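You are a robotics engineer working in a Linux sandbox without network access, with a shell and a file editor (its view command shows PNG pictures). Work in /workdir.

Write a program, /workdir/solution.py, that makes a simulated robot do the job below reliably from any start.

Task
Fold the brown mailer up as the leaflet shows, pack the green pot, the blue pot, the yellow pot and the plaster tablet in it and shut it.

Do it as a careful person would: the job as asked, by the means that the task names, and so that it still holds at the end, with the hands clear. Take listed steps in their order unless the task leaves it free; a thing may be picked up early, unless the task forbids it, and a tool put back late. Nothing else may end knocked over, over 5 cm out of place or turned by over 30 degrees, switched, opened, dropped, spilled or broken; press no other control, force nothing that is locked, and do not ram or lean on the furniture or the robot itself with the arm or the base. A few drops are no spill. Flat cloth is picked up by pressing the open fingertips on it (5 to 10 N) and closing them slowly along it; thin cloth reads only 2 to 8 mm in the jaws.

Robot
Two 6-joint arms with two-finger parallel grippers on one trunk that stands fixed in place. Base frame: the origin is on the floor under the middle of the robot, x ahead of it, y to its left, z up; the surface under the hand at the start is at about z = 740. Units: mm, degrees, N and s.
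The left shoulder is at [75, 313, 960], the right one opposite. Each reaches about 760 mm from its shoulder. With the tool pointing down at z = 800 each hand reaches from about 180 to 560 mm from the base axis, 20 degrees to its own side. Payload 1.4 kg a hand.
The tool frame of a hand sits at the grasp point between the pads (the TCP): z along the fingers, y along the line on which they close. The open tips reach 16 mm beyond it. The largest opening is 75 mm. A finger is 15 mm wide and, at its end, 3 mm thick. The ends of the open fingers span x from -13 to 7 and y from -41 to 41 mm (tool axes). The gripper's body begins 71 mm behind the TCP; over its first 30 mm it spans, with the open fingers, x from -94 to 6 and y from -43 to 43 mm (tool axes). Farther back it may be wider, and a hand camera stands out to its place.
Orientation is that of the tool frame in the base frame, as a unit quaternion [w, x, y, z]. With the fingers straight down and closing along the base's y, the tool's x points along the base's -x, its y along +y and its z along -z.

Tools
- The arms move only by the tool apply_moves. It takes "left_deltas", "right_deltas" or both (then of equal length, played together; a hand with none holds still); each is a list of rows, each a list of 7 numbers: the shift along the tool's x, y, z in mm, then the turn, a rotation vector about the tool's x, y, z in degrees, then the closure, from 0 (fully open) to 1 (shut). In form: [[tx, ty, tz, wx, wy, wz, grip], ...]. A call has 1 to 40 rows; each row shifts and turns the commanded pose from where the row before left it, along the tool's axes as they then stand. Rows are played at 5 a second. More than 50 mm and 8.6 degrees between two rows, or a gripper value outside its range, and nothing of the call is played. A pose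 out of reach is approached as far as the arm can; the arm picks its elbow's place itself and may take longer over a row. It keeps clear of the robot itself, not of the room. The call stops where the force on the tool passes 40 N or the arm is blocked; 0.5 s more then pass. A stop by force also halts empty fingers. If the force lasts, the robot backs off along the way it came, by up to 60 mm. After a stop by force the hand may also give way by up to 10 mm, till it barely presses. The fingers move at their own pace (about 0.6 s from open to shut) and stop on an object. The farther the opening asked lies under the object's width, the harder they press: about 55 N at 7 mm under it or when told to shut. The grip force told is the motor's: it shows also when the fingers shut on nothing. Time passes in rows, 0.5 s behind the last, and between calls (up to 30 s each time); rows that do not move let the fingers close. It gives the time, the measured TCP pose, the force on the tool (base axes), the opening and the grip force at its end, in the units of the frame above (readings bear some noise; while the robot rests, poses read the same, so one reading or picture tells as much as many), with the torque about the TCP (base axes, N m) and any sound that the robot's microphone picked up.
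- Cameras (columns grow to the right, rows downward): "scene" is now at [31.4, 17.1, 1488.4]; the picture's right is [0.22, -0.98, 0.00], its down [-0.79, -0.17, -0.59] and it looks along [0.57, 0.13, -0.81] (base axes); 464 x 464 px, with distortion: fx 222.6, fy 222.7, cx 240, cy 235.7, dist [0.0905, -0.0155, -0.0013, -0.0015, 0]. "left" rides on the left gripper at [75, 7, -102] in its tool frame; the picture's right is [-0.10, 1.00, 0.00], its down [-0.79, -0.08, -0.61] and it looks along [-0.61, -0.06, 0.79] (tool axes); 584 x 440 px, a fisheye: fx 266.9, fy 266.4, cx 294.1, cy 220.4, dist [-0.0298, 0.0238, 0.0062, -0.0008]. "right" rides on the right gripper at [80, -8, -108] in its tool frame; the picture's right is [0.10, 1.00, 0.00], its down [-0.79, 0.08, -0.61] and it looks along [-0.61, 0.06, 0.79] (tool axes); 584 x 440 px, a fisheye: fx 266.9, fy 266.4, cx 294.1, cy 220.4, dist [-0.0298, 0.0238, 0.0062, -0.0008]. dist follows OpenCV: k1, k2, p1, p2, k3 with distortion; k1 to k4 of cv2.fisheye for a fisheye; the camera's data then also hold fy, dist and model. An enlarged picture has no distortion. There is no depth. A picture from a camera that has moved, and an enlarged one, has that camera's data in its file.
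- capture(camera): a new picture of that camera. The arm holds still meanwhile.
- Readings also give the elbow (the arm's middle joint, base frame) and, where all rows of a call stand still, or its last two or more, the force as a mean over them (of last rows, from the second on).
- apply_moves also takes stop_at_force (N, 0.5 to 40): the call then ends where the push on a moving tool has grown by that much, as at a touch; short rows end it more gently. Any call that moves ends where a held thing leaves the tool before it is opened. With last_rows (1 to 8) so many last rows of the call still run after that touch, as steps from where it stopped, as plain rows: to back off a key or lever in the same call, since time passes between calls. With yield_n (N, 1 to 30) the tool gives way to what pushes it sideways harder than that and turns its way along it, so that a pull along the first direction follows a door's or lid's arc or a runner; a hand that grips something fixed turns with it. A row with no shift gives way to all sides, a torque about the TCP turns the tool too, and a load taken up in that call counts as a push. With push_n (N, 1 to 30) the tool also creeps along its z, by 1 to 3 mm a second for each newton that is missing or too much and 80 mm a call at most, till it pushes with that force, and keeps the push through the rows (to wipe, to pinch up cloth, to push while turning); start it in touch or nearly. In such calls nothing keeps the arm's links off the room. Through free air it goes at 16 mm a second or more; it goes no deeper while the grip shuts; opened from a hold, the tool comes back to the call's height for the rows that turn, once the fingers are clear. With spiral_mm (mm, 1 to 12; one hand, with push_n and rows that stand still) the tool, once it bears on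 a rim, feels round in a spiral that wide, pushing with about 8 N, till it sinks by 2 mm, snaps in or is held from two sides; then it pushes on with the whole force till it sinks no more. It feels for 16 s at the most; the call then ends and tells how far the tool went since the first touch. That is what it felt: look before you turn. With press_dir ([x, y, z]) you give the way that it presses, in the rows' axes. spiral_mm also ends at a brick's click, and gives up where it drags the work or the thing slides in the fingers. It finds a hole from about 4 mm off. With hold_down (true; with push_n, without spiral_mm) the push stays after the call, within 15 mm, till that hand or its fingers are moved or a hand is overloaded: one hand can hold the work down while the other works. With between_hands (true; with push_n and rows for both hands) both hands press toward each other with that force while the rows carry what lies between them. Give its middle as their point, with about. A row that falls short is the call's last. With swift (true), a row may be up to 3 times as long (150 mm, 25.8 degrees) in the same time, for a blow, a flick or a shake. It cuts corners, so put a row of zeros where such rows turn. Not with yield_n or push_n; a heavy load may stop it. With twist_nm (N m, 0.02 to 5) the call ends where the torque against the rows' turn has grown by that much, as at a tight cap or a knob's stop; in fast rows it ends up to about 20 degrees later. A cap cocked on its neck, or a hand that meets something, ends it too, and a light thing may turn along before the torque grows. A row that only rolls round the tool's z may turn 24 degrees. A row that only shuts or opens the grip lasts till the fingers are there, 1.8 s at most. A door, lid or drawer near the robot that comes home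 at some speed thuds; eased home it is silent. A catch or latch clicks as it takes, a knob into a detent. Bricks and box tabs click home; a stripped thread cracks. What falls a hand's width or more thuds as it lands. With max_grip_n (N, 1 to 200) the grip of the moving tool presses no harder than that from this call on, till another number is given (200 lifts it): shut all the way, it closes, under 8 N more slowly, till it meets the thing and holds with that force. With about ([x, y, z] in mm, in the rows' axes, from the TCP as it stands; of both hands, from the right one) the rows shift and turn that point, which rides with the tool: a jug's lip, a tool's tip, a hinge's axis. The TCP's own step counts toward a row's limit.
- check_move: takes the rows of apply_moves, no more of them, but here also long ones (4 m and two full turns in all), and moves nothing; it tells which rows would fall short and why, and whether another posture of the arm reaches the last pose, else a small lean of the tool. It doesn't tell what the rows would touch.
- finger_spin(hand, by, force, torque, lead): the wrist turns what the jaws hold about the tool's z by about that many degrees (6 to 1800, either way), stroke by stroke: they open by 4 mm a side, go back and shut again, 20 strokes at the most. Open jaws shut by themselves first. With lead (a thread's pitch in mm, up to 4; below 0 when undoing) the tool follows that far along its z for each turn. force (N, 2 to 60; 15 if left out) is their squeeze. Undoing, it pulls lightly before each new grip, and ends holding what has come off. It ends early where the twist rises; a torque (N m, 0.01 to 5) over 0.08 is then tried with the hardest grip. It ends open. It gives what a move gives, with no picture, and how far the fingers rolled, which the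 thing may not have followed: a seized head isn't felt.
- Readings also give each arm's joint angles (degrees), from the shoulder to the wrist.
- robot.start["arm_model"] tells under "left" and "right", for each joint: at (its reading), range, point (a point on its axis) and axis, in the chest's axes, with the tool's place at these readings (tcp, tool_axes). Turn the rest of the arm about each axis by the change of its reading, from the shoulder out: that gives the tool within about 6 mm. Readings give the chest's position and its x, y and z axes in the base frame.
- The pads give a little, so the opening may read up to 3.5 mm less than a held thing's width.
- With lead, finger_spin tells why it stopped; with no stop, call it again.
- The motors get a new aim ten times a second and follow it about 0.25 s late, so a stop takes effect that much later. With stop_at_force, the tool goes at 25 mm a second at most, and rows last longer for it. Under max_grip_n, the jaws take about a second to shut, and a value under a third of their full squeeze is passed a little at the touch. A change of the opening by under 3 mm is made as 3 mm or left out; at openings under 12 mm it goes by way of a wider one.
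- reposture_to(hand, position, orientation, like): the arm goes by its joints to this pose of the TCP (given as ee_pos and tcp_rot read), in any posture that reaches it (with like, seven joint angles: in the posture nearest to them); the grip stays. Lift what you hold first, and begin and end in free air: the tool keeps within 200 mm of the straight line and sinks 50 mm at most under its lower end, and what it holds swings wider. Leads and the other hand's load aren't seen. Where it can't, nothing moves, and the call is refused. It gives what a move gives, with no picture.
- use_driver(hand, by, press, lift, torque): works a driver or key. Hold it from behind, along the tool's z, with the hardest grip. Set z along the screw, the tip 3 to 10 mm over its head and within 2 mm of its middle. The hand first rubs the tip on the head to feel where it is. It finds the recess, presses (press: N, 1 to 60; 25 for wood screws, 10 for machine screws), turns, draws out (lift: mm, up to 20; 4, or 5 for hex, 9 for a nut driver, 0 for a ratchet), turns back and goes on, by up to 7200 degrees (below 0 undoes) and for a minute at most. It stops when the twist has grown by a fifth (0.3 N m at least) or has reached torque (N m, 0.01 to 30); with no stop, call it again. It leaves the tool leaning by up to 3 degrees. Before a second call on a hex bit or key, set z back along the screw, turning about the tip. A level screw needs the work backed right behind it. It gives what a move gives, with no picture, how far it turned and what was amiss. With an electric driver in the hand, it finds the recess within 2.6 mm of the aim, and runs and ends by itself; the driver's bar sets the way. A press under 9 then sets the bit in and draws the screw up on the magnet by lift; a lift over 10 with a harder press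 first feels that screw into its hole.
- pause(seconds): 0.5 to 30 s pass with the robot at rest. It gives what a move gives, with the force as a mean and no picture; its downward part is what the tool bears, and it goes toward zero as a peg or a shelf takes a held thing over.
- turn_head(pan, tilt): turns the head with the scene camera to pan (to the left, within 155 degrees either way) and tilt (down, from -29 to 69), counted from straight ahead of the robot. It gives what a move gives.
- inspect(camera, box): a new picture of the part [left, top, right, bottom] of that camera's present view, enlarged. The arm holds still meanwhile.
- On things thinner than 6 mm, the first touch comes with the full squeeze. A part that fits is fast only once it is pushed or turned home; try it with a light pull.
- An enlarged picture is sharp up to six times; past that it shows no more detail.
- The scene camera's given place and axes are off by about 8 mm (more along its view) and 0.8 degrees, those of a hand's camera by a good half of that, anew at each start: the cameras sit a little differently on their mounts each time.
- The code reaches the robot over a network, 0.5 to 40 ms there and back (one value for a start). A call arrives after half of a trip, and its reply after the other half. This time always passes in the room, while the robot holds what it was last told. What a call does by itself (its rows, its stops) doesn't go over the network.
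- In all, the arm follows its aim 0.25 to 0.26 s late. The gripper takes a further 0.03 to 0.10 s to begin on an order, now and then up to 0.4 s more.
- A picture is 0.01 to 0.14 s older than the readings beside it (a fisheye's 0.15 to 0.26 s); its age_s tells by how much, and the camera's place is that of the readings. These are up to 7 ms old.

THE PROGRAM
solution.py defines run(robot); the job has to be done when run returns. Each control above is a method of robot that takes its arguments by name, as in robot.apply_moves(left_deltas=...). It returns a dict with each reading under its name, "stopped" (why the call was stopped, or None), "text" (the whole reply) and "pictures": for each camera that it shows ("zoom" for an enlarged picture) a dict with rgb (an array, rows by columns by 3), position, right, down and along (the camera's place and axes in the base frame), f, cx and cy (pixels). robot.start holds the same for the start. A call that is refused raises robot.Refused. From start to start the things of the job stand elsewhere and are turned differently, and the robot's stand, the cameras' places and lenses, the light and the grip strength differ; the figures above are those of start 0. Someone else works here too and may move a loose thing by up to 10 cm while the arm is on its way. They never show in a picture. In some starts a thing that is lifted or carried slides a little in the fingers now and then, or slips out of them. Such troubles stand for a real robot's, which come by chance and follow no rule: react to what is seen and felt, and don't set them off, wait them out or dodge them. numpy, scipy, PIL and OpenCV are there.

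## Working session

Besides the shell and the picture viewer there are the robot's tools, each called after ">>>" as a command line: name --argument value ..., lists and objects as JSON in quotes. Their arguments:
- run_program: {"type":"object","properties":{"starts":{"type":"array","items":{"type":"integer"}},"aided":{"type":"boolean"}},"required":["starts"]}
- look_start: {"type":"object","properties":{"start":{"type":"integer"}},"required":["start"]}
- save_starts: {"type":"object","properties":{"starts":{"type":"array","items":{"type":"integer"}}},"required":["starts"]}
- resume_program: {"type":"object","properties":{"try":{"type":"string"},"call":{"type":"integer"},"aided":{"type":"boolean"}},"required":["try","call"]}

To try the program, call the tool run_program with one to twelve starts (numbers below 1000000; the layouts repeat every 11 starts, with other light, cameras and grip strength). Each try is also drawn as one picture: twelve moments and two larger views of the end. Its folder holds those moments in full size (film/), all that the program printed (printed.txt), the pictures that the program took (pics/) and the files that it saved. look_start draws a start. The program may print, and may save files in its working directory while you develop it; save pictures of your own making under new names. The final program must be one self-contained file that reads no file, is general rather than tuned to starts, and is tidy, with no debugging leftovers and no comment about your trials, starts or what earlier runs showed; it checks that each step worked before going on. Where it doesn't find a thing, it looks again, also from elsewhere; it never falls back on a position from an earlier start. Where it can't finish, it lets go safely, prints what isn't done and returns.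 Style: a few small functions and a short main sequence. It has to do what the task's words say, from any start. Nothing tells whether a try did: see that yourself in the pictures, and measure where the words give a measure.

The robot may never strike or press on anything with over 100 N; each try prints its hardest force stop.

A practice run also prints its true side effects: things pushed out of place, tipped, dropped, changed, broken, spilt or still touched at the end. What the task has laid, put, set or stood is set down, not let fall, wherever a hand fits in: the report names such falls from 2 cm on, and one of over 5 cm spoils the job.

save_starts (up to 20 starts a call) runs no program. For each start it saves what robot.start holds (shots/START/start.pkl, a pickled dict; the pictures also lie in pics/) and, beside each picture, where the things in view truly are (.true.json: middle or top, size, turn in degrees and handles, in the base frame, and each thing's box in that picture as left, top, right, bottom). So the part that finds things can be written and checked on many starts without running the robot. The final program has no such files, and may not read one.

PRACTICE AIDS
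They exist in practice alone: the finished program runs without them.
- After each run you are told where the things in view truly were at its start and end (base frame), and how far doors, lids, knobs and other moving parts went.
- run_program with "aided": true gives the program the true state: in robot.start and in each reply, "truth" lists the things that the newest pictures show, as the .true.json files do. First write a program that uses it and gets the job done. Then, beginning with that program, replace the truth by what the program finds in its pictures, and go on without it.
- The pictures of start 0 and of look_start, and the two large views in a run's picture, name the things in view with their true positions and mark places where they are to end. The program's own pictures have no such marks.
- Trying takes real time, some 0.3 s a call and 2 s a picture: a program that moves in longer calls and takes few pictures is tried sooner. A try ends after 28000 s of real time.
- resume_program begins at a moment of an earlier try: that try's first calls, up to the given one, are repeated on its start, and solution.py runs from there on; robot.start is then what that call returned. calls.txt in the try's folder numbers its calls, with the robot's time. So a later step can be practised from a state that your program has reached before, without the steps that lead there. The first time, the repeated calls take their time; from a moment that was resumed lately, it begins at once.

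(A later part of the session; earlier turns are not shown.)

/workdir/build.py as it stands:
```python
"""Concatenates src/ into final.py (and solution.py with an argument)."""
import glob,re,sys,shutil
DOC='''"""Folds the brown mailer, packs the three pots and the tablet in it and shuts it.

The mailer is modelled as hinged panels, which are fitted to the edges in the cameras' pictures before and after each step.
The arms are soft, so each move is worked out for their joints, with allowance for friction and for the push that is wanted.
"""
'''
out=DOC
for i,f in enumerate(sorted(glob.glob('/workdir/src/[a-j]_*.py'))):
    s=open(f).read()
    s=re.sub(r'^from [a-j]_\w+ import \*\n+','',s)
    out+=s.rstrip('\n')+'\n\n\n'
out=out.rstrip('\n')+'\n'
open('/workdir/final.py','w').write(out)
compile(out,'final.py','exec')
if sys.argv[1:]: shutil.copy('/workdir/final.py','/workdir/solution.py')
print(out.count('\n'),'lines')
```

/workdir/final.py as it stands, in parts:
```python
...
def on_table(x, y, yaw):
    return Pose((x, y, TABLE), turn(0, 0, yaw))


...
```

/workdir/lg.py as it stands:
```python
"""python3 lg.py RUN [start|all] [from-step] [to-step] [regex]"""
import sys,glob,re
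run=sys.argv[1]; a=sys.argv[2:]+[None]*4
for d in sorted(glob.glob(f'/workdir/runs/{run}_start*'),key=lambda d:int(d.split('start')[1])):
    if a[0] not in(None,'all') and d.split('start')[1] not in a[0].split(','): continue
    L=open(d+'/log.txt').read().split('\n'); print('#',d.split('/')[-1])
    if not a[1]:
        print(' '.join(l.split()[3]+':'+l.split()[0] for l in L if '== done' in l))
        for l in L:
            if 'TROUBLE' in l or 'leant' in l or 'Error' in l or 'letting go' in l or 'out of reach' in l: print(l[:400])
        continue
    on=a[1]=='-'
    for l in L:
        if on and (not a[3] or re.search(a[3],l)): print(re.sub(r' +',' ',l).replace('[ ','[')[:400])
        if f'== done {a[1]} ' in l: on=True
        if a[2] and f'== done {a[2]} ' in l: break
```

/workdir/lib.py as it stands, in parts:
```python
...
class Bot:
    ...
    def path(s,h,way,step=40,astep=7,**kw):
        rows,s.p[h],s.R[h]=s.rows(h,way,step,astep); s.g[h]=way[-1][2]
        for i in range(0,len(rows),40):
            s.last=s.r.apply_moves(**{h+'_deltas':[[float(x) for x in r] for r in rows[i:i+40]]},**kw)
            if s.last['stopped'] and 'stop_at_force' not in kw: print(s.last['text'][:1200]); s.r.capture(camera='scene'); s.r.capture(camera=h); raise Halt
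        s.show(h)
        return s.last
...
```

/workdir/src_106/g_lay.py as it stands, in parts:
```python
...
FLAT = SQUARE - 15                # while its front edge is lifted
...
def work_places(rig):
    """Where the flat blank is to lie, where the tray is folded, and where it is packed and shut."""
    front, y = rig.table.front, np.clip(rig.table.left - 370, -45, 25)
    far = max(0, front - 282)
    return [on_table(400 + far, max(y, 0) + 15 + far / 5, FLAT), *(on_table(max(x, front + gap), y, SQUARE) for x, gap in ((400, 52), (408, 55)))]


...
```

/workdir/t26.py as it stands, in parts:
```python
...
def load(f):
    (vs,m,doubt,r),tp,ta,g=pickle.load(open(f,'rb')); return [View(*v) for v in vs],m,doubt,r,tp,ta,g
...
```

View /workdir/m47.png

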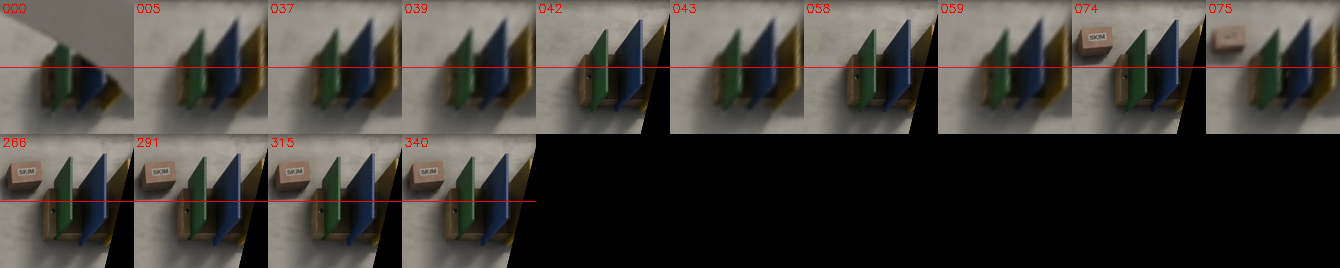

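```bash
cd /workdir; python3 lg.py 106 97 clear green ' r \[' | cut -c1-110 | tail -n +9; cat src/h_fold.py
```

```text
76@126 . slide 279 r [156 -58 56] off [-1 -2 0] w0.0 F 2 
78@129 . lift_front 107 r [42 88 70] off [2 1 1] w0.0 F 5 
79@132 . lift_front 108 r [42 88 3] off [3 0 -1] w0.0 F 22 
93@165 . lift_front 111 r [42 88 3] off [-1 -3 1] w0.0 F 16 
96@172 . lift_front 116 r [220 88 120] off [1 0 -2] w0.0 F 6 F13
97@177 . lift_front 117 r [455 -3 201] off [-1 -1 0] w75.0 F 2 B28
105@206 . fold_ear 172 r [171 -83 80] off [1 -1 -2] w0.0 F 2 
108@208 . fold_ear 174 r [126 -83 20] off [2 -3 -2] w0.0 F 3 
109@213 . fold_ear 175 r [75 -46 20] off [-1 0 2] w0.0 F 8 Rfe172
111@219 . fold_ear 177 r [197 -36 70] off [1 0 -1] w0.0 F 3 Rfe99
114@223 . fold_ear 172 r [171 85 80] off [2 0 -3] w0.0 F 2 
117@225 . fold_ear 174 r [126 85 20] off [-1 -1 -2] w0.0 F 3 
118@229 . fold_ear 175 r [75 48 20] off [1 3 2] w0.0 F 6 B62 Rbe172
120@236 . fold_ear 177 r [197 38 70] off [0 -1 -2] w0.0 F 5 Rbe99
124@243 . crease_side 204 r [265 -20 60] off [0 -1 -2] w0.0 F 3 
128@249 . crease_side 207 r [190 -20 28] off [11 6 -6] w0.0 F 6 F63 Rout5 Rtop2
130@255 . crease_side 209 r [95 -20 84] off [2 2 -1] w0.0 F 3 Rout91
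132@260 . crease_side 211 r [245 -20 55] off [0 -1 -2] w0.0 F 6 Rtop1 Rin1
140@280 . hold_front 64 r [75 -99 106] off [1 -1 -1] w36.1 F 2 
143@285 . hold_front 67 r [55 -57 22] off [-3 6 3] w2.3 F 1 F66 B67
144@287 . hold_front 69 r [55 -51 23] off [-1 4 2] w2.3 F 10 F83
165@324 . bear_on_ears 224 r [56 -54 25] off [0 0 -1] w2.3 F 10 F79
170@332 . bear_on_ears 228 r [54 -51 25] off [0 1 0] w2.3 F 8 
172@334 . release 49 r [54 -52 25] off [-3 2 1] w2.3 F 3 
173@337 . release 50 r [161 -50 139] off [0 -2 -2] w30.4 F 1 
174@343 . release 52 r [428 -141 201] off [-1 0 0] w74.5 F 3 
176@348 . roll_right 287 r [235 -12 55] off [-2 -2 -2] w0.0 F 2 
180@354 . roll_side 251 r [114 -12 82] off [3 2 -1] w57.7 F 3 Rout85 idle [68 -3 41]
182@356 . roll_side 251 r [70 -12 66] off [0 6 4] w65.8 F 7 Rout91 Rtop61 Rin10 idle [68 -3 40]
184@360 . roll_side 251 r [86 -12 13] off [-3 6 5] w24.4 F 6 Rfe92 Rbe92 Rtop98 Rin60 idle [68 -3 41]
185@362 . roll_side 253 r [98 -12 13] off [-2 7 5] w21.9 F 6 Rfe89 Rbe89 Rout89 Rtop96 Rin64 idle [68 -3 41]
186@364 . seat_tab 269 r [99 -12 13] off [2 5 3] w13.3 F 11 Rfe92 Rbe92 Rtop69 Rin108
187@366 . seat_tab 269 r [99 -12 13] off [-5 6 1] w14.3 F 14 Lfe117 Rtop81 Rin100
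188@367 . seat_tab 270 r [99 -12 13] off [-7 8 1] w9.0 F 4 Rfe89 Rbe89
194@376 . get_under_left 306 r [107 -6 15] off [-1 2 3] w9.0 F 6 
196@381 . get_under_left 308 r [104 -6 15] off [4 -2 -1] w9.0 F 11 Lout13 Ltop8 Lin8
202@394 . roll_left 319 r [102 -9 100] off [2 1 -1] w26.5 F 4 Ltop96
203@397 . roll_left 320 r [436 -137 208] off [1 2 -2] w75.0 F 3 Ltop93 Lin68
from g_lay import *

# ---------------------------------------------------------------- folding the tray

def slope(angle):
    """The way along a panel that rises towards the front at an angle."""
    return turn(-angle, 0, 0) @ -Y


def wall_point(u, pitch, angle, r):
    """A place r up the front wall, which stands at an angle to the table while the base is pitched up about its back edge."""
    return vec(u, 49, 1.5) + 98.2 * slope(pitch) + r * slope(angle)


def wall_tool(angle, lean):
    return turn(90 - angle, 0, 0) @ turn(0, lean, 0) @ tool(-Z, X)


def side_tool(lean, aside):
    return turn(0, lean, 0) @ turn(aside, 0, 0) @ tool(-Z, -Y)


def end_tool(lean, spin):
    return turn(0, 0, spin) @ turn(0, lean, 0) @ tool(-Z, -X)


class Holder:
    """A hand that pinches the front wall."""

    def __init__(self, hand, lean, angle=85):
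        self.hand, self.lean, self.frame = hand, lean, hand.rig.mailer.pose
        self.u, v, z = hand.tip()
        self.r = z - 1.5
        self.shift = (v - wall_point(0, 0, angle, self.r)[1]) * Y

    def at(self, pitch, angle, press=10, frame=None):
        p = wall_point(self.u, pitch, angle, self.r) + self.shift
        return self.hand.at(p, wall_tool(angle, self.lean), 0, -press * Z, frame=frame or self.frame)

    def go(self, *stops, step=15):
        self.hand.go(*(self.at(*stop) for stop in stops), step=step)
        require(self.hand.width() > 1, 'the front wall slipped out')


def release(rig, angle=65):
    """The holder lets the front wall down to an angle and leaves it."""
    holder, rig.holder = rig.holder, None
    if holder:
        holder.hand.go(holder.at(0, angle, 0))
        holder.hand.let_go(30, 75, vec(90, 0, 40))
        rig.mailer.angles['front'] = min(rig.mailer.angles['front'], angle)
        holder.hand.home()


def hold_front(rig, hand, lean, u=55):
    """Has the hand hold the creased front wall upright."""
    def at(angle, r, width, press=0, shift=NONE):
        return hand.at(wall_point(u, 0, angle, r) + shift, wall_tool(max(angle, 62), lean), width, -press * Z)

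    if rig.holder and rig.holder.hand is hand:
        return
    release(rig)
    angle = np.clip(rig.look(doubt={'front': (10, 90)})['front'], 30, 88)
    hand.travel(at(angle, 70, 36, shift=vec(20, 0, 55)))
    angle = np.clip(rig.look(hand)['front'], 30, 88)
    steep = max(angle, 68)
    hand.go(at(angle, 62, 36, shift=vec(8, 0, 25)), at(angle, 52, 36, shift=8 * Z), at(angle, 36, 36), *(at(steep, 22, w) for w in (26, 15, 7, 0, 0)), step=13)
    require(1 < hand.width() < 5, 'the front wall is not in the hand')
    hand.go(*(at(a, 22, 0, 8) for a in np.linspace(steep, 85, 4)), step=10)
    rig.look(expect={'front': 85})
    rig.holder = Holder(hand, lean)


def get_under(rig, u, push):
    """A fingertip of the left hand pushes on the front edge, lifts it by friction and rolls under it. Tells whether it did."""
    hand = rig.hands[L]

    def finger(p, angle=76, lean=-8, spin=15, force=NONE):
        return hand.at(p, turn(0, 0, -spin) @ wall_tool(angle, lean), 64, force, finger=-Y - Z)

    hand.travel(finger((u, -116, 45)))
    rig.look(hand)
    hand.go(*(finger((u, -111, z), force=f * -Z) for z, f in ((10, 0), (6, 0), (2, 0), (-1, 3))))
    z = hand.tip()[2]
    hand.go(finger((u, -100, z), force=(0, 0, -3)), finger((u, -100, z), force=(0, push, -3)), step=8)
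    touch = vec(0, hand.tip()[1] + 100, z)
    stops = (0,), (1,), (2,), (3,), (4, 76, 0), (5, 76, 15), (5, 76, 30), (6, 66, 30, 5), (8, 56, 30, 0), (11, 52, 30, 0)
    if touch[1] < 14:
        hand.go(*(finger(wall_point(u, a, a, 51) - 1.5 * slope(a + 90) + touch, *how, force=(.5 + a / 60) * slope(a + 90) - push * slope(a))
                  for a, *how in stops), step=4, slow=2)
    if hand.tip()[1] < -78:
        return True
    hand.go(shifted(hand.aim, 25 * Z)._replace(force=NONE))
    return False


def lift_front(rig):
    """The right hand holds the back wall down while the left one gets under the front edge and pinches it."""
    left, right, u = rig.hands[L], rig.hands[R], 42

    def press(z, force=0, spin=-55, u=42):
        return right.at((u, 88, z), turn(tilt, 0, 0) @ turn(0, 0, 10) @ turn(0, 25 + tilt * .7, 0) @ tool(-Z, heading(spin)), 0, (0, 0, -force))

    for tilt in range(0, 41, 4):
        if right.reaches(press(3), 44):
            break
    right.travel(press(70))
    right.go(press(12), press(7), press(3), press(3, 22), step=25)
    pinched = any(get_under(rig, u, push) for push in vec(7, 7, 6.3, 6.6) - rig.tries * .5)
    if pinched:
        right.go(press(3, 16, -25), step=25)
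        left.go(*(left.at(wall_point(u, a, a, r) - 1.5 * slope(a + 90), wall_tool(50, 30), w, (.5 + a / 60) * slope(a + 90) - push * slope(a), -Y - Z)
                  for a, r, w, push in ((15, 51, 64, 6), (20, 50, 58, 6), (28, 46, 50, 5), (36, 36, 42, 3), (44, 26, 34, 1), (50, 20, 30, 0))), step=8)
        left.go(*(left.at(wall_point(u, 50, 50, 20), wall_tool(50, 30), w, 1.5 * slope(140)) for w in (19, 7, 0, 0)))
        pinched = 1 < left.width() < 5
    right.go(press(5, 0, -25), press(60, 0, -25, 60), press(120, 0, -25, 220), step=30)
    right.home()
    require(pinched, 'the front edge did not come up')
    rig.holder = Holder(left, 30)
    rig.holder.u, rig.holder.r, rig.holder.shift = u, 20, NONE


def crease_back(rig, pitch):
    """The holder lifts the blank, lowers it on to its far end and turns the base over on to the back wall; then sets it down."""
    holder, work = rig.holder, work_places(rig)[1]
    start, bent = holder.frame, rig.mailer.angles['front'] * .5

    def at(frame, pitch, angle, rise=0, press=0, back=0):
        return holder.at(pitch, angle, press, frame @ Pose((0, -back, rise)))

    def turned(t):
        return on_table(*work.p[:2], SQUARE + (ASKEW - SQUARE) * t)

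    askew = turned(1)
    way = [at(between(start, askew @ Pose((0, -25, 0)), t), pitch + (85 - pitch) * t, 55 + (30 + bent) * t, 8 + 120 * t) for t in np.linspace(0, 1, 8)]
    way += [at(askew, 85 + 15 * t, 85 + 15 * t + bent, 128 * (1 - t), 0, 25 * (1 - t)) for t in np.linspace(.2, 1, 5)]
    holder.hand.go(*way, step=20)
    holder.hand.go(*(at(askew, a, min(a + bent, 156), 0, 6) for a in range(100, 141, 10)), at(askew, 147, 156, press=7))
    rig.wait(5)
    way = [at(askew, a, a, rise) for a, rise in ((135, 5), (120, 15), (105, 20), (90, 20), (75, 20))]
    way += [at(turned(1 - t), 70 - 50 * t, 75 + 15 * t, 12) for t in np.linspace(0, 1, 8)]
    holder.hand.go(*way, at(work, 8, 90, 5), step=20)
    holder.frame = work
    holder.go((0, 85, 8), step=8)
    rig.mailer = Mailer(work, rig.mailer.angles)
    rig.look(expect={'front': 85, 'back': 75}, doubt={'back': (0, 100)})
    rig.holder = Holder(holder.hand, holder.lean)


def raise_walls(rig):
    """Leaflet 2: the front and back walls."""
    angles = rig.look()
    if angles['front'] < 20:
        rig.holder = None
        lay_square(rig)
        lift_front(rig)
        crease_back(rig, 50)
    if rig.mailer.angles['back'] < 66:
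        hold_front(rig, rig.hands[L], 30, 40)
        crease_back(rig, 0)
    require(rig.mailer.angles['back'] > 62, 'the back wall does not stay up')


def fold_ear(rig, hand, wall):
    name, side = f'{hand.h} {wall} ear', -1 if wall == 'front' else 1
    flip, Q = vec(1, -side, 1), end_tool(33, 10 * (side < 0))

    def at(angle, r=32, gap=3, push=0, shift=NONE):
        hinge = vec(99.7, side * (49 + 18.5 / np.tan(np.radians(rig.mailer.angles[wall]))), 20)
        return hand.at(hinge + flip * (r * heading(angle) - gap * heading(angle + 90)) + shift, Q, 0, flip * push * heading(angle + 90))

    hand.travel(at(-45, 40, shift=vec(45, 0, 60)))
    rig.look(hand)
    hand.go(at(-45, 40, shift=vec(45, 0, 35)), at(-45, 40, shift=vec(45, 0, 10)), at(-45, 40), step=20)
    hand.go(at(-20, 36), *(at(a, min(32, 38 - a / 14), push=1.5) for a in (0, 15, 30, 45, 60, 75, 90, 110, 130, 150)), at(165, 26, 0, 2), step=10)
    rig.wait(3)
    hand.go(*(at(a, 30, 8) for a in (115, 90, 60)), at(50, 30, 10, shift=vec(35, 0, 25)), at(50, 30, 10, shift=vec(70, 0, 50)), step=20)
    require(rig.look(hand, {name: 95}, {name: (0, 130)})[name] > 75, f'the {name} does not stay in')


def fold_ears(rig, h):
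    """Leaflet 3, on one side."""
    for wall in ('front', 'back'):
        if rig.mailer.angles[f'{h} {wall} ear'] < 75:
            hold_front(rig, rig.hands[OTHER[h]], 30 if h == R else 15, 40 if h == R else 55)
            fold_ear(rig, rig.hands[h], wall)


def side_aim(hand, u, z, lean, width, press=0, v=-12, aside=25):
    """Jaws across the side wall; the place is that of the upper, inner finger."""
    return hand.at((u, v, z), side_tool(lean, aside), width, -press * Z, finger=Z - X)


def crease_side(rig):
    """The holder pitches the base so that the right hand gets under the side flap and can crease it."""
    hand, name = rig.hands[R], 'right outer'
    if rig.mailer.angles[name] > 25:
        return

    def way(*stops):
        return [side_aim(hand, u, z, 45, 0, v=-20, aside=15) for u, z in stops]

    hold_front(rig, rig.hands[L], 30, 40)
    hand.travel(*way((265, 60)))
    rig.look(hand)
    rig.holder.go((10, 88, 0), (20, 88, 0), (30, 88, 0))
    hand.go(*way((228, 12), (196, 10), (190, 28)), step=10)
    rig.holder.go((15, 82, 0), (5, 75, 0), (0, 75, 10))
    hand.go(*way((178, 48), (160, 68), (135, 82), (110, 86), (95, 84)), step=10)
    rig.wait(2)
    hand.go(*way((125, 82), (160, 66), (195, 45), (245, 55)))
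    require(rig.look(hand, {name: 42, 'front': 75}, {name: (0, 70)})[name] > 25, 'the right side wall does not stay up')


def ears_aim(hand, z, width, press=0, aside=.3):
    return hand.at((76, 2, z), end_tool(40, 4), width, (0, aside * press, -press))


def bear_on_ears(rig):
    """The left hand's fingers press on the left ears, which stands the front and back walls up; the holder leaves."""
    hand = rig.hands[L]
    at = partial(ears_aim, hand)
    hold_front(rig, rig.hands[R], 15)
    rig.holder.go((0, 80))
    hand.travel(at(100, 44))
    rig.look(hand, {'front': 80})
    hand.go(at(85, 44), at(70, 44), at(58, 44), at(54, 44), at(50, 44), at(46, 44, 4))
    rig.move({hand: [at(43, 36, 6), at(40, 28, 8), at(37, 20, 12), at(36, 14, 12)],
              rig.holder.hand: [rig.holder.at(0, a, 5) for a in (85, 89, 91, 91)]}, 6)
    hand.go(at(36, 14, 12, 0))
    release(rig, 90)
    hand.go(at(36, 14, 6, 0), at(36, 19, 6, 0), at(36, 19, 6, 0))


def roll_side(rig, hand, bear=lambda press: None):
    """Leaflet 4 and 5 on one side: up with the wall, over the ears and down. A wall that is curled already is stood up from outside.

    bear sets the other hand's press: a hard one keeps the tray from sliding, but leans the lid into the wall's way."""
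    holder = rig.hands[OTHER[hand.h]]
    held = holder.pose().p
    if rig.mailer.angles[hand.h + ' top'] < 30:
        up = (185, 42, 45, 0), (172, 57, 45, 15), (163, 66, 45, 35), (154, 72, 45, 58), (134, 80, 45, 58), (114, 82, 45, 58)
        over = (96, 78, 45, 62), (82, 73, 45, 66), (70, 66, 45, 66)
        down = (66, 50, 32, 62), (69, 36, 20, 54), (75, 23, 10, 44), (81, 14, 5, 34, 2), (86, 13, 5, 24, 2)
    else:
        up = (160, 75, 45, 62), (105, 78, 45, 62)
        over = (56, 76, 45, 62), (58, 58, 38, 55)
        down = (69, 40, 28, 38), (78, 24, 14, 27), (85, 14, 5, 21, 2)
    for stops, press in ((up, 6), (over, 11), (down, 6)):
        bear(press)
        hand.go(*(side_aim(hand, *stop) for stop in stops), step=9)
        require(np.linalg.norm(hand.lag()) < 22 and np.linalg.norm(holder.pose().p - held) < 25, f'the {hand.h} wall does not roll')
    hand.go(*[side_aim(hand, 98, 13, 3, 0)] * 8, step=8, max_grip_n=25)


def pinch_wall(rig, hand):
    """Takes a rolled side wall from above."""
    hand.travel(side_aim(hand, 81, 100, 5, 36))
    rig.look(hand)
    hand.go(*(side_aim(hand, u, z, 5, w) for u, z, w in ((81, 70, 36), (81, 16, 36), (86, 14, 24), (93, 13, 12), *[(99, 13, 0)] * 4)), step=10, max_grip_n=25)
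    require(5 < hand.width() < 12, f'the {hand.h} wall is not in the hand')


def seat_tab(rig, hand, clicks):
    """Rocks the pinched wall, which draws the inner wall down till its tab clicks. The hand keeps its pinch."""
    h = hand.h
    for lean, press in ((-6, 10), (-15, 10), (3, 0), (-6, 10), (-15, 10), (-20, 10), (3, 0), (-10, 14), (-20, 14)):
        if rig.clicks == clicks:
            hand.go(*[side_aim(hand, 99, 13, lean, 0, press)] * 2, step=8)
    hand.go(*[side_aim(hand, 99, 13, 0, 0)] * 2)
    require(rig.clicks > clicks or stands(rig, h), f'the {h} tab did not click')
    rig.mailer.angles.update({f'{h} outer': 90, f'{h} top': 82, f'{h} inner': 98, f'{h} front ear': 90, f'{h} back ear': 90, 'front': 88, 'back': 87})


def stands(rig, h):
    """Whether the side wall was seen to stay upright by itself, which it does only with its tab in the slot."""
    return rig.mailer.angles[h + ' outer'] > 82


def roll_right(rig):
    left, right, clicks = rig.hands[L], rig.hands[R], rig.clicks
    if stands(rig, R):
        pinch_wall(rig, right)
        return seat_tab(rig, right, clicks)
    crease_side(rig)
    bear_on_ears(rig)
    right.travel(side_aim(right, 235, 55, 45, 0))
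    rig.look(right, {'front': 88, 'back': 87})
    roll_side(rig, right, lambda press: left.go(ears_aim(left, 36, 19, press, 0)))
    seat_tab(rig, right, clicks)
    left.let_go(35, 0, 80 * Z)


def get_under_left(rig):
    """The right hand tips the tray by its finished wall so that the left one gets under the other flap."""
    left, right = rig.hands[L], rig.hands[R]
    if right.width() > 15:
        pinch_wall(rig, right)
    left.travel(side_aim(left, 260, 60, 45, 0))
    rig.look(left)
    grip, foot = shifted(right.aim, -right.lag() * (1, 1, 0)), rig.mailer.pose((104, 0, 0))

    def tipped(angle, press=0):
        return grip._replace(pose=grip.pose.moved(np.r_[NONE, angle * rig.mailer.pose.Q[:, 1]], foot), force=-press * Z)

    right.go(tipped(5), tipped(11))
    left.go(*(side_aim(left, u, z, 45, 0) for u, z in ((228, 14), (194, 12), (190, 30))), step=10)
    right.go(tipped(4), tipped(0, 10))
    rig.look()


def roll_left(rig):
    left, right, clicks = rig.hands[L], rig.hands[R], rig.clicks
    if stands(rig, L):
        pinch_wall(rig, left)
    else:
        get_under_left(rig)
        roll_side(rig, left)
        right.let_go(26, 0, 85 * Z)
        right.home()
    seat_tab(rig, left, clicks)
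    left.let_go(26, 0, 85 * Z)
```

```bash
cd /workdir; for d in runs/0[6-9]?_* runs/1??_*; do if [ -f $d/log.txt ]; then grep -H "TROUBLE \(clear\|green\|blue\|yellow\|tablet\)" $d/log.txt | grep -v INJECTED | sed 's/runs\///; s/\/log.txt//' | cut -c1-130; else grep -H "packing\|making room" $d/printed.txt | cut -c1-150; fi; done; ls -d runs/0[6-9]?_* runs/1??_* | wc -l; cat dryall.sh; cat dry.py 2>/dev/null | head -60
```

```text
069_start8:47@76 TROUBLE clear the plaster tablet is not in the hand
074_start0:237@456 TROUBLE blue a place is out of reach
074_start0:256@488 TROUBLE blue a place is out of reach
074_start8:41@80 TROUBLE clear stopped in row 10 (right hand): the held thing left the tool; the commanded pose is now th
074_start9:41@76 TROUBLE clear stopped in row 5 (right hand): the held thing left the tool; the commanded pose is now the
074_start9:57@95 TROUBLE clear the arms were in each other's way
075_start10:38@70 TROUBLE clear the blue pot is not where it was
075_start4:304@578 TROUBLE tablet a place is out of reach
075_start4:307@578 TROUBLE tablet a place is out of reach
082_start43:366@627 TROUBLE tablet a place is out of reach
082_start43:388@658 TROUBLE tablet a place is out of reach
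082_start43:410@687 TROUBLE tablet a place is out of reach
083_start43:361@627 TROUBLE tablet stopped in row 5 (right hand): the held thing left the tool; the commanded pose is now the
runs/094_start81/printed.txt:Not done: raising the front and back walls; folding the right ears in; creasing the right wall; folding the left ears in;
095_start78:41@79 TROUBLE clear stopped in row 5 (right hand): the held thing left the tool; the commanded pose is now the
106_start95:68@110 TROUBLE clear the blue pot is not where it was
106_start98:399@643 TROUBLE blue stopped in row 5 (left hand): the held thing left the tool; the commanded pose is now the 
161
for a in "$@"; do python3 dry2.py $a 2>&1 | cut -c1-180 | tail -8; done
"""Kinematic dry run of solution.py: joint margins, table clearance and hand-hand clearance."""
import sys,json,pickle,runpy,numpy as np
from scipy.spatial.distance import cdist
from scipy.spatial.transform import Rotation as Ro
from kin import Kin
def finger_pts(w):
    P=[]
    for z,x0,t in [(16,-4,2),(8,-9,4),(0,-15,6),(-10,-24,9),(-20,-36,13),(-30,-50,18),(-40,-70,23),(-48,-92,25),(-58,-94,25),(-70,-94,25)]:
        for x in np.linspace(x0,6,int((6-x0)/12)+2):
            for s in(-1,1):
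                for y in(w/2,w/2+t): P.append([x,s*y,z])
    return np.array(P)
def box(x,y,z,st=14):
    g=[np.linspace(a,b,int((b-a)/st)+2) for a,b in(x,y,z)]; P=np.stack(np.meshgrid(*g),-1).reshape(-1,3)
    return P[np.any([(P[:,i]==g[i][0])|(P[:,i]==g[i][-1]) for i in range(3)],0)]
BODY=np.vstack([box((-94,6),(-43,43),(-90,-62)),box((-82,-8),(-36,36),(-150,-90)),box((58,104),(-24,24),(-135,-95)),box((0,60),(-8,8),(-140,-125))])
def hand(p,R,w): return np.vstack([finger_pts(w),BODY])@R.T+p
def envelope(p,R,w,pts):
    F=finger_pts(w); H=hand(p,R,w); A=[np.linspace(pts[i],pts[i+1],n) for i,n in((1,8),(2,14),(3,6),(4,4))]
    return np.vstack([H]+A),np.r_[np.full(len(F),7.),np.where(BODY[:,0]>7,7.,14.),np.full(28,54.),np.full(4,25.)]
PART=['fin']*len(finger_pts(0))+['cam' if x>7 else 'body' for x in BODY[:,0]]+['upper']*8+['fore']*14+['w1']*6+['w2']*4
class Refused(Exception): pass
class Fake:
    Refused=Refused; phys=True
    def __init__(s,n,start=None):
        st=pickle.load(open(f'/workdir/shots/{n}/start.pkl','rb')); s.k={h:Kin(st,h) for h in('left','right')}
        s.pics=dict(st['pictures'],zoom=st['pictures']['scene']); s.start=start or st; s.start.setdefault('truth',json.load(open(f'/workdir/shots/{n}/pics/000_scene.true.json'))['things']+[dict(name='brown mailer '+x,now=0) for x in ('front wall','back wall','lid')])
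        s.q={h:np.array(s.start[h+'_joint angles'])[[0,1,3,4,5,6]] for h in s.k}
        s.p={h:s.k[h].fk(s.q[h])[0] for h in s.k}; s.R={h:s.k[h].fk(s.q[h])[1] for h in s.k}; s.w={h:75. for h in s.k}; s.n=0; s.t=0
    def reply(s,**k):
        r=dict(s.start); r['clock']=round(s.t,1)
        for h in s.k:
            q=Ro.from_matrix(s.R[h]).as_quat(); r[h+'_ee_pos']=s.p[h].tolist(); r[h+'_tcp_rot']=[q[3],*q[:3]]; r[h+'_joint angles']=np.insert(s.q[h],2,0).round(1).tolist(); r[h+'_grip_width']=s.w[h]
        r['pictures']=s.pics; return r
    def cloud(s,h):
        P,r=envelope(s.p[h],s.R[h],s.w[h],s.k[h].fk(s.q[h])[2]); return P,r
    def apply_moves(s,left_deltas=None,right_deltas=None,**k):
        s.n+=1; D={h:d for h,d in(('left',left_deltas),('right',right_deltas)) if d}; n=len(list(D.values())[0]); assert n<=40; s.t+=.2*n+.5
        bad={}
        for i in range(n):
            for h,d in D.items():
                r=np.array(d[i]); assert np.linalg.norm(r[:3])<=50 and np.linalg.norm(r[3:6])<=8.6,r
                s.p[h]=s.p[h]+s.R[h]@r[:3]; s.R[h]=s.R[h]@Ro.from_rotvec(np.radians(r[3:6])).as_matrix(); s.w[h]=75*(1-r[6])
                s.q[h],e,m=s.k[h].ik(s.p[h],s.R[h],s.q[h])
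                if e>1 or m<3: bad[h+' joints']=(s.q[h].round().tolist(),round(e))
                P=s.cloud(h)[0]; tipz=(s.p[h][2]+(s.R[h]@np.array([[0,0],[s.w[h]/2,-s.w[h]/2],[16,16]]))[2]).min()
                H=hand(s.p[h],s.R[h],s.w[h]); body=H[((H-s.p[h])@s.R[h][:,2])<-25][:,2].min()+max(0,740-tipz)
                if body<748 and s.phys: bad[h+' body z']=round(body-740)
            (A,a),(B,b)=s.cloud('left'),s.cloud('right'); D2=cdist(A,B)-a[:,None]-b; soft=np.isin(PART,['fin','cam'])*(0 if s.phys else 99); D2=D2+soft[:,None]+soft; d=D2.min(); ia,ib=divmod(D2.argmin(),len(B))
            if d<0: bad['gap']=min(bad.get('gap',(99,)),(round(d),PART[ia],PART[ib],i))
            for h in D:
                P,r=s.cloud(h); e=(np.linalg.norm(np.maximum(0,np.maximum([-60,-380,880]-P,P-[130,380,925])),axis=1)-np.minimum(r,45))[np.array(PART)!='upper'].min()
                if e<0: bad[h+' plate']=round(e)
        if bad: print('!! call',s.n,bad)
        return s.reply()
    def __getattr__(s,name):
        def f(**k): s.n+=1; return s.reply()
        return f
if __name__=='__main__':
    import io,contextlib,dev
```

```bash
cd /workdir; cat dry2.py | head -70; python3 - <<'E'
import pickle,sys,glob
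sys.path.insert(0,'/workdir/src'); sys.path.insert(0,'/workdir')
import hook
for s in range(88,99):
    rig,n,name=pickle.load(open(f'runs/106_start{s}/state_shut.pkl','rb')); print(s,s%11,round(rig.table.front),round(rig.table.left))
E
```

```text
"""Kinematic dry run of the new code: python3 dry2.py x y [dx dy dyaw] [steps]"""
import sys; sys.path.insert(0,'/workdir/src')
import dry,pickle,numpy as np
import j_main as J, f_move as F, g_lay as G, h_fold as H, i_shut as I, d_arm as D
from j_main import *
np.set_printoptions(precision=1,suppress=True,linewidth=200)
class Fake(dry.Fake):
    def reply(s,**k):
        r=super().reply(); r['stopped']=None; r['heard']='click'; return r
    def apply_moves(s,**k):
        import io,contextlib
        o=io.StringIO()
        with contextlib.redirect_stdout(o): r=super().apply_moves(**k)
        f=sys._getframe(2)
        while f.f_code.co_name in('go','travel','move','let_go','home','insist'): f=f.f_back
        if o.getvalue(): print('  ','phys' if s.phys else 'cmd ',f.f_code.co_name,f.f_lineno,o.getvalue().split(' ',3)[3].strip())
        return r
def look(rig,hand=None,expect=None,doubt=None):
    rig.mailer=rig.mailer.folded(expect or {}); 
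    for n in (doubt or {}):
        if 'wing' in n: rig.mailer.angles[n]=97
    return rig.mailer.angles
Rig.look=look; I.lid_is_shut=lambda r:[r.hands[L].home(),r.hands[R].travel(r.hands[R].at((190,-40,130),wall_tool(90,30),OPEN)),r.hands[R].home()]; Rig.from_hand=lambda s,h:None
Hand.joints=lambda s:getattr(s,'goal',vec(s.rig.reply[s.h+'_joint angles'])[JOINTS])
Hand.width=lambda s:max(s.aim.width,getattr(s,'holding',2.2)) if s.aim else 75
TH={}
def search(rig,names):
    for h in rig.hands.values(): h.home()
    return {n:TH[n] for n in names}
def find_thing(view,name,p,span,shade=0):
    for h in RIG.hands.values(): h.holding=40 if name==TABLET else 36
    return 1,TH[name]
G.search=I.search=search; G.find_thing=find_thing; I.pack=pack=I.put_in
def run(x,y,d=(0,0,0),phys=False,only=None):
    global RIG
    f=Fake(0); f.phys=phys
    F.SPRING=D.SPRING*(1e9 if phys else 1); F.FRICTION=D.FRICTION*(0 if phys else 1)
    rig=RIG=Rig(f); rig.table=Table(x-125,y+370,None,None); flat,work,last=work_places(rig)
    rig.mailer=Mailer(flat@Pose((d[0],d[1],0),turn(0,0,d[2])))
    for k,n in enumerate(THINGS): TH[n]=on_table(430+60*(k%2),300 if k<2 else -250,-80)
    for h in rig.hands.values(): h.home()
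    def jolt(r,work=work): r.mailer=Mailer(work@Pose((d[0],d[1],0),turn(0,0,d[2])),r.mailer.angles); [setattr(h,'holding',2.2) for h in r.hands.values()]
    steps=[('lift',lift_front),('back',lambda r:crease_back(r,50)),('earsR',lambda r:fold_ears(r,R)),('side',crease_side),('jolt',jolt),('earsL',lambda r:fold_ears(r,L)),('rollR',roll_right),('rollL',roll_left),('straight',straighten),
           *[('pack',lambda r,n=n:pack(r,n)) for n in THINGS],("jolt",lambda r:jolt(r,last)),('wing',lambda r:fold_wing(r,R)),('shut',shut),('half',lambda r:r.mailer.angles.update(lid=39,flap=65)),('reopen',reopen)]
    for name,g in steps:
        try: g(rig)
        except Trouble as e:
            import traceback; tb=traceback.extract_tb(sys.exc_info()[2]); print('  TROUBLE',name,e,[(t.name,t.lineno) for t in tb if t.name not in('run','<lambda>','move','solve','require','<listcomp>')])
            for h in rig.hands.values(): h.command=reading_pose(rig.reply,h.h)
        if only==name: break
    print('phys' if phys else 'cmd',x,y,d,'calls',f.n,'time',round(f.t))
if __name__=='__main__':
    a=[float(v) for v in sys.argv[1:6]]
    for phys in(False,True): run(a[0],a[1],a[2:] or (0,0,0),phys,sys.argv[6] if len(sys.argv)>6 else None)
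88 0 268 408
89 1 320 455
90 2 272 398
91 3 318 408
92 4 365 452
93 5 330 335
94 6 222 358
95 7 310 318
96 8 220 422
97 9 218 475
98 10 270 312
```

```bash
cd /workdir; python3 - <<'E'
p='src/g_lay.py'; s=open(p).read()
s=s.replace("front, y = rig.table.front, np.clip(rig.table.left - 370, -45, 25)","front, y = rig.table.front, np.interp(rig.table.left, (325, 395, 470), (-45, 25, 40))")
s=s.replace("on_table(400 + far, max(y, 0) + 15 + far / 5, FLAT)","on_table(400 + far, np.clip(y, 0, 25) + 15 + far / 5, FLAT)")
open(p,'w').write(s)
E
for a in "345 25 0 0 0" "345 105 0 0 0" "490 25 0 0 0" "490 85 0 0 0" "490 25 -15 10 -5" "490 85 -15 10 -5"; do echo "== $a"; python3 dry2.py $a 2>&1 | cut -c1-150 | tail -14; done
```

```text
== 345 25 0 0 0
cmd 345.0 25.0 [0.0, 0.0, 0.0] calls 210 time 473
phys 345.0 25.0 [0.0, 0.0, 0.0] calls 210 time 442
== 345 105 0 0 0
cmd 345.0 105.0 [0.0, 0.0, 0.0] calls 210 time 467
phys 345.0 105.0 [0.0, 0.0, 0.0] calls 210 time 437
== 490 25 0 0 0
cmd 490.0 25.0 [0.0, 0.0, 0.0] calls 210 time 473
phys 490.0 25.0 [0.0, 0.0, 0.0] calls 210 time 442
== 490 85 0 0 0
cmd 490.0 85.0 [0.0, 0.0, 0.0] calls 210 time 467
phys 490.0 85.0 [0.0, 0.0, 0.0] calls 210 time 436
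== 490 25 -15 10 -5
cmd 490.0 25.0 [-15.0, 10.0, -5.0] calls 231 time 514
phys 490.0 25.0 [-15.0, 10.0, -5.0] calls 231 time 480
== 490 85 -15 10 -5
cmd 490.0 85.0 [-15.0, 10.0, -5.0] calls 231 time 510
phys 490.0 85.0 [-15.0, 10.0, -5.0] calls 231 time 476
```

```bash
cd /workdir; python3 build.py x; cp -r src src_107; cp solution.py sol_107.py; grep -n "open(\|import \|pickle\|truth" solution.py | head -20
```

```text
1847 lines
6:import re
7:import time
8:from collections import namedtuple
9:from contextlib import suppress
10:from functools import partial
11:from itertools import accumulate, product
13:import cv2
14:import numpy as np
15:from scipy.optimize import least_squares
16:from scipy.spatial.distance import cdist
17:from scipy.spatial.transform import Rotation
1710:def reopen(rig):
1747:        reopen(rig)
```

>>> run_program --starts '[99,100,101,102,103,104,105,106,107,108,109]'

```text
start 99: the program ran to its end; ended at 710 s after 420 calls; force stops 0; side effects: none; picture: runs/107_start99/film.png
truly, at the start (base frame, mm): brown mailer middle [416.0, 61.0, 741.0], turned -94.0 degrees; green pot middle [593.0, 257.0, 754.0], turned 108.0 degrees; brown mailer inside top [420.0, 61.0, 743.0], turned -94.0 degrees; blue pot middle [528.0, 335.0, 754.0], turned 101.0 degrees; yellow pot middle [586.0, -125.0, 754.0], turned 16.0 degrees; plaster tablet middle [559.0, -210.0, 750.0], turned -95.0 degrees; tall blue weir middle [500.0, -400.0, 784.0], turned -90.0 degrees; middle yellow weir middle [500.0, -440.0, 779.0], turned -90.0 degrees; trap lid middle [388.0, -595.0, 753.0], turned -90.0 degrees; low green weir middle [500.0, -360.0, 774.0], turned -90.0 degrees; brown mailer left inner wall middle [428.0, 246.0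, 741.0], turned to 0.0 degrees (shut 90.0, open 0.0); trap tank middle [570.0, -608.0, 792.0], turned -90.0 degrees; brown mailer left front ear middle [351.0, 186.0, 741.0], turned to -0.0 degrees (shut 90.0, open 0.0); brown mailer left wall top middle [426.0, 218.0, 741.0], turned to 0.0 degrees (shut 90.0, open 0.0); brown mailer right inner wall middle [404.0, -125.0, 741.0], turned to 0.0 degrees (shut 90.0, open 0.0); brown mailer left outer wall middle [424.0, 190.0, 741.0], turned to -0.0 degrees (shut 90.0, open 0.0)
truly, at the end (base frame, mm): brown mailer middle [401.0, 29.0, 741.0], turned -95.0 degrees; green pot middle [400.0, -32.0, 757.0], turned 19.0 degrees; brown mailer inside top [405.0, 29.0, 743.0], turned -95.0 degrees; blue pot middle [401.0, 5.0, 757.0], turned 10.0 degrees; yellow pot middle [400.0, 41.0, 757.0], turned 76.0 degrees; plaster tablet middle [407.0, 75.0, 753.0], turned -6.0 degrees; tall blue weir middle [500.0, -400.0, 784.0], turned -90.0 degrees; middle yellow weir middle [500.0, -440.0, 779.0], turned -90.0 degrees; low green weir middle [500.0, -360.0, 774.0], turned -90.0 degrees; trap lid middle [388.0, -595.0, 753.0], turned -90.0 degrees; brown mailer left wall top middle [409.0, 129.0, 793.0], turned to 84.1 degrees (shut 90.0, open 0.0); brown mailer left front ear middle [381.0, 131.0, 766.0], turned to 89.4 degrees (shut 90.0, open 0.0); brown mailer left outer wall middle [409.0, 132.0, 767.0], turned to 89.5 degrees (shut 90.0, open 0.0); brown mailer left inner wall middle [409.0, 125.0, 768.0], turned to 95.1 degrees (shut 90.0, open 0.0); brown mailer left lid wing middle [409.0, 117.0, 772.0], turned to 102.0 degrees (shut 90.0, open 0.0); brown mailer right wall top middle [393.0, -71.0, 793.0], turned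 to 84.0 degrees (shut 90.0, open 0.0)
truly, parts that move: brown mailer left inner wall turns from 90 (shut) to 0 (open) degrees: 0 at the start, 0 to 112.8 on the way, 95.1 at the end; brown mailer left front ear turns from 90 (shut) to 0 (open) degrees: -0 at the start, -0 to 172 on the way, 89.4 at the end; brown mailer left wall top turns from 90 (shut) to 0 (open) degrees: 0 at the start, 0 to 98.3 on the way, 84.1 at the end; brown mailer right inner wall turns from 90 (shut) to 0 (open) degrees: 0 at the start, 0 to 112.2 on the way, 95.1 at the end; brown mailer left outer wall turns from 90 (shut) to 0 (open) degrees: -0 at the start, -2 to 90.8 on the way, 89.5 at the end; brown mailer left back ear turns from 90 (shut) to 0 (open) degrees: 0 at the start, -6.2 to 172 on the way, 89.4 at the end; brown mailer left lid wing turns from 90 (shut) to 0 (open) degrees: 0 at the start, 0 to 170.6 on the way, 102 at the end; brown mailer back wall turns from 90 (shut) to 0 (open) degrees: -0 at the start, -0 to 140.4 on the way, 91.4 at the end
The mailer is folded, packed and shut.

start 100: the program ran to its end; ended at 774 s after 445 calls; force stops 0; side effects: none; picture: runs/107_start100/film.png
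truly, at the start (base frame, mm): brown mailer middle [437.0, 119.0, 741.0], turned -81.0 degrees; green pot middle [666.0, 391.0, 754.0], turned 88.0 degrees; brown mailer inside top [441.0, 119.0, 743.0], turned -81.0 degrees; blue pot middle [406.0, 400.0, 754.0], turned 85.0 degrees; yellow pot middle [614.0, -112.0, 754.0], turned -114.0 degrees; plaster tablet middle [485.0, -141.0, 750.0], turned -28.0 degrees; trap lid middle [438.0, -545.0, 753.0], turned -90.0 degrees; middle yellow weir middle [550.0, -390.0, 779.0], turned -90.0 degrees; tall blue weir middle [550.0, -350.0, 784.0], turned -90.0 degrees; low green weir middle [550.0, -310.0, 774.0], turned -90.0 degrees; brown mailer left inner wall middle [407.0, 302.0, 741.0], turned to 0.0 degrees (shut 90.0, open 0.0); brown mailer left wall top middle [411.0, 274.0, 741.0], turned to 0.0 degrees (shut 90.0, open 0.0); brown mailer left front ear middle [345.0, 226.0, 741.0], turned to -0.0 degrees (shut 90.0, open 0.0); brown mailer left outer wall middle [416.0, 246.0, 741.0], turned to -0.0 degrees (shut 90.0, open 0.0); trap tank middle [620.0, -558.0, 792.0], turned -90.0 degrees; brown mailer left back ear middle [489.0, 250.0, 741.0], turned to 0.0 degrees (shut 90.0, open 0.0)
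truly, at the end (base frame, mm): brown mailer middle [404.0, 43.0, 741.0], turned -97.0 degrees; brown mailer inside top [408.0, 42.0, 743.0], turned -97.0 degrees; trap lid middle [438.0, -545.0, 753.0], turned -90.0 degrees; middle yellow weir middle [550.0, -390.0, 779.0], turned -90.0 degrees; tall blue weir middle [550.0, -350.0, 784.0], turned -90.0 degrees; low green weir middle [550.0, -310.0, 774.0], turned -90.0 degrees; brown mailer left wall top middle [416.0, 142.0, 793.0], turned to 85.0 degrees (shut 90.0, open 0.0); brown mailer left front ear middle [388.0, 146.0, 766.0], turned to 89.4 degrees (shut 90.0, open 0.0); brown mailer left outer wall middle [417.0, 145.0, 767.0], turned to 89.5 degrees (shut 90.0, open 0.0); brown mailer left inner wall middle [416.0, 138.0, 768.0], turned to 94.2 degrees (shut 90.0, open 0.0); brown mailer left lid wing middle [415.0, 131.0, 772.0], turned to 99.8 degrees (shut 90.0, open 0.0); brown mailer right wall top middle [392.0, -57.0, 793.0], turned to 81.0 degrees (shut 90.0, open 0.0); brown mailer right outer wall middle [391.0, -60.0, 767.0], turned to 89.5 degrees (shut 90.0, open 0.0); brown mailer right front ear middle [364.0, -53.0, 766.0], turned to 89.4 degrees (shut 90.0, open 0.0); brown mailer right inner wall middle [392.0, -53.0, 769.0], turned to 98.0 degrees (shut 90.0, open 0.0); brown mailer right lid wing middle [394.0, -47.0, 772.0], turned to 94.6 degrees (shut 90.0, open 0.0)
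truly, parts that move: brown mailer left inner wall turns from 90 (shut) to 0 (open) degrees: 0 at the start, 0 to 107.3 on the way, 94.2 at the end; brown mailer left wall top turns from 90 (shut) to 0 (open) degrees: 0 at the start, 0 to 98.2 on the way, 85 at the end; brown mailer left front ear turns from 90 (shut) to 0 (open) degrees: -0 at the start, -0 to 172 on the way, 89.4 at the end; brown mailer left outer wall turns from 90 (shut) to 0 (open) degrees: -0 at the start, -2.1 to 90.8 on the way, 89.5 at the end; brown mailer left back ear turns from 90 (shut) to 0 (open) degrees: 0 at the start, -5.5 to 172 on the way, 89.4 at the end; brown mailer front wall turns from 90 (shut) to 0 (open) degrees: 0 at the start, 0 to 89.8 on the way, 89 at the end; brown mailer back wall turns from 90 (shut) to 0 (open) degrees: -0 at the start, -0 to 140.2 on the way, 91.5 at the end; brown mailer left lid wing turns from 90 (shut) to 0 (open) degrees: 0 at the start, 0 to 168.3 on the way, 99.8 at the end
shutting the lid: the lid is not shut
The mailer is folded, packed and shut.

start 101: the program ran to its end; ended at 683 s after 396 calls; force stops 0; side effects: none; picture: runs/107_start101/film.png
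truly, at the start (base frame, mm): brown mailer middle [436.0, 67.0, 741.0], turned -69.0 degrees; green pot middle [342.0, 322.0, 754.0], turned -88.0 degrees; brown mailer inside top [439.0, 68.0, 743.0], turned -69.0 degrees; blue pot middle [583.0, 287.0, 754.0], turned -149.0 degrees; yellow pot middle [532.0, -233.0, 754.0], turned 127.0 degrees; plaster tablet middle [340.0, -190.0, 750.0], turned 94.0 degrees; brown mailer left inner wall middle [369.0, 240.0, 741.0], turned to 0.0 degrees (shut 90.0, open 0.0); brown mailer left wall top middle [379.0, 214.0, 741.0], turned to 0.0 degrees (shut 90.0, open 0.0); brown mailer left front ear middle [324.0, 154.0, 741.0], turned to -0.0 degrees (shut 90.0, open 0.0); brown mailer left outer wall middle [389.0, 187.0, 741.0], turned to -0.0 degrees (shut 90.0, open 0.0); tall blue weir middle [500.0, -400.0, 784.0], turned -90.0 degrees; middle yellow weir middle [500.0, -440.0, 779.0], turned -90.0 degrees; brown mailer left back ear middle [460.0, 206.0, 741.0], turned to 0.0 degrees (shut 90.0, open 0.0); trap lid middle [388.0, -595.0, 753.0], turned -90.0 degrees; low green weir middle [500.0, -360.0, 774.0], turned -90.0 degrees; brown mailer front wall middle [366.0, 40.0, 741.0], turned to 0.0 degrees (shut 90.0, open 0.0)
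truly, at the end (base frame, mm): brown mailer middle [406.0, 40.0, 741.0], turned -94.0 degrees; green pot middle [407.0, -24.0, 757.0], turned 175.0 degrees; brown mailer inside top [410.0, 40.0, 743.0], turned -94.0 degrees; blue pot middle [407.0, 18.0, 757.0], turned 121.0 degrees; yellow pot middle [410.0, 54.0, 757.0], turned -159.0 degrees; plaster tablet middle [413.0, 89.0, 753.0], turned 172.0 degrees; tall blue weir middle [500.0, -400.0, 784.0], turned -90.0 degrees; middle yellow weir middle [500.0, -440.0, 779.0], turned -90.0 degrees; low green weir middle [500.0, -360.0, 774.0], turned -90.0 degrees; trap lid middle [388.0, -595.0, 753.0], turned -90.0 degrees; brown mailer left wall top middle [413.0, 140.0, 792.0], turned to 94.8 degrees (shut 90.0, open 0.0); brown mailer left front ear middle [385.0, 142.0, 766.0], turned to 89.4 degrees (shut 90.0, open 0.0); brown mailer left outer wall middle [414.0, 143.0, 767.0], turned to 89.5 degrees (shut 90.0, open 0.0); brown mailer left inner wall middle [413.0, 136.0, 767.0], turned to 84.4 degrees (shut 90.0, open 0.0); brown mailer left lid wing middle [413.0, 128.0, 772.0], turned to 101.0 degrees (shut 90.0, open 0.0); brown mailer right wall top middle [399.0, -60.0, 793.0], turned to 81.5 degrees (shut 90.0, open 0.0)
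truly, parts that move: brown mailer left inner wall turns from 90 (shut) to 0 (open) degrees: 0 at the start, 0 to 99.4 on the way, 84.4 at the end; brown mailer left wall top turns from 90 (shut) to 0 (open) degrees: 0 at the start, 0 to 98 on the way, 94.8 at the end; brown mailer left front ear turns from 90 (shut) to 0 (open) degrees: -0 at the start, -0 to 172 on the way, 89.4 at the end; brown mailer left outer wall turns from 90 (shut) to 0 (open) degrees: -0 at the start, -2 to 90.8 on the way, 89.5 at the end; brown mailer left back ear turns from 90 (shut) to 0 (open) degrees: 0 at the start, -5.7 to 171.5 on the way, 89.4 at the end; brown mailer front wall turns from 90 (shut) to 0 (open) degrees: 0 at the start, 0 to 90.3 on the way, 89 at the end; brown mailer left lid wing turns from 90 (shut) to 0 (open) degrees: 0 at the start, -0.1 to 169.2 on the way, 101 at the end; brown mailer back wall turns from 90 (shut) to 0 (open) degrees: -0 at the start, -0 to 140.1 on the way, 91.5 at the end
The mailer is folded, packed and shut.

start 102: the program ran to its end; ended at 891 s after 583 calls; force stops 1, the hardest at 40 N; side effects: none; picture: runs/107_start102/film.png
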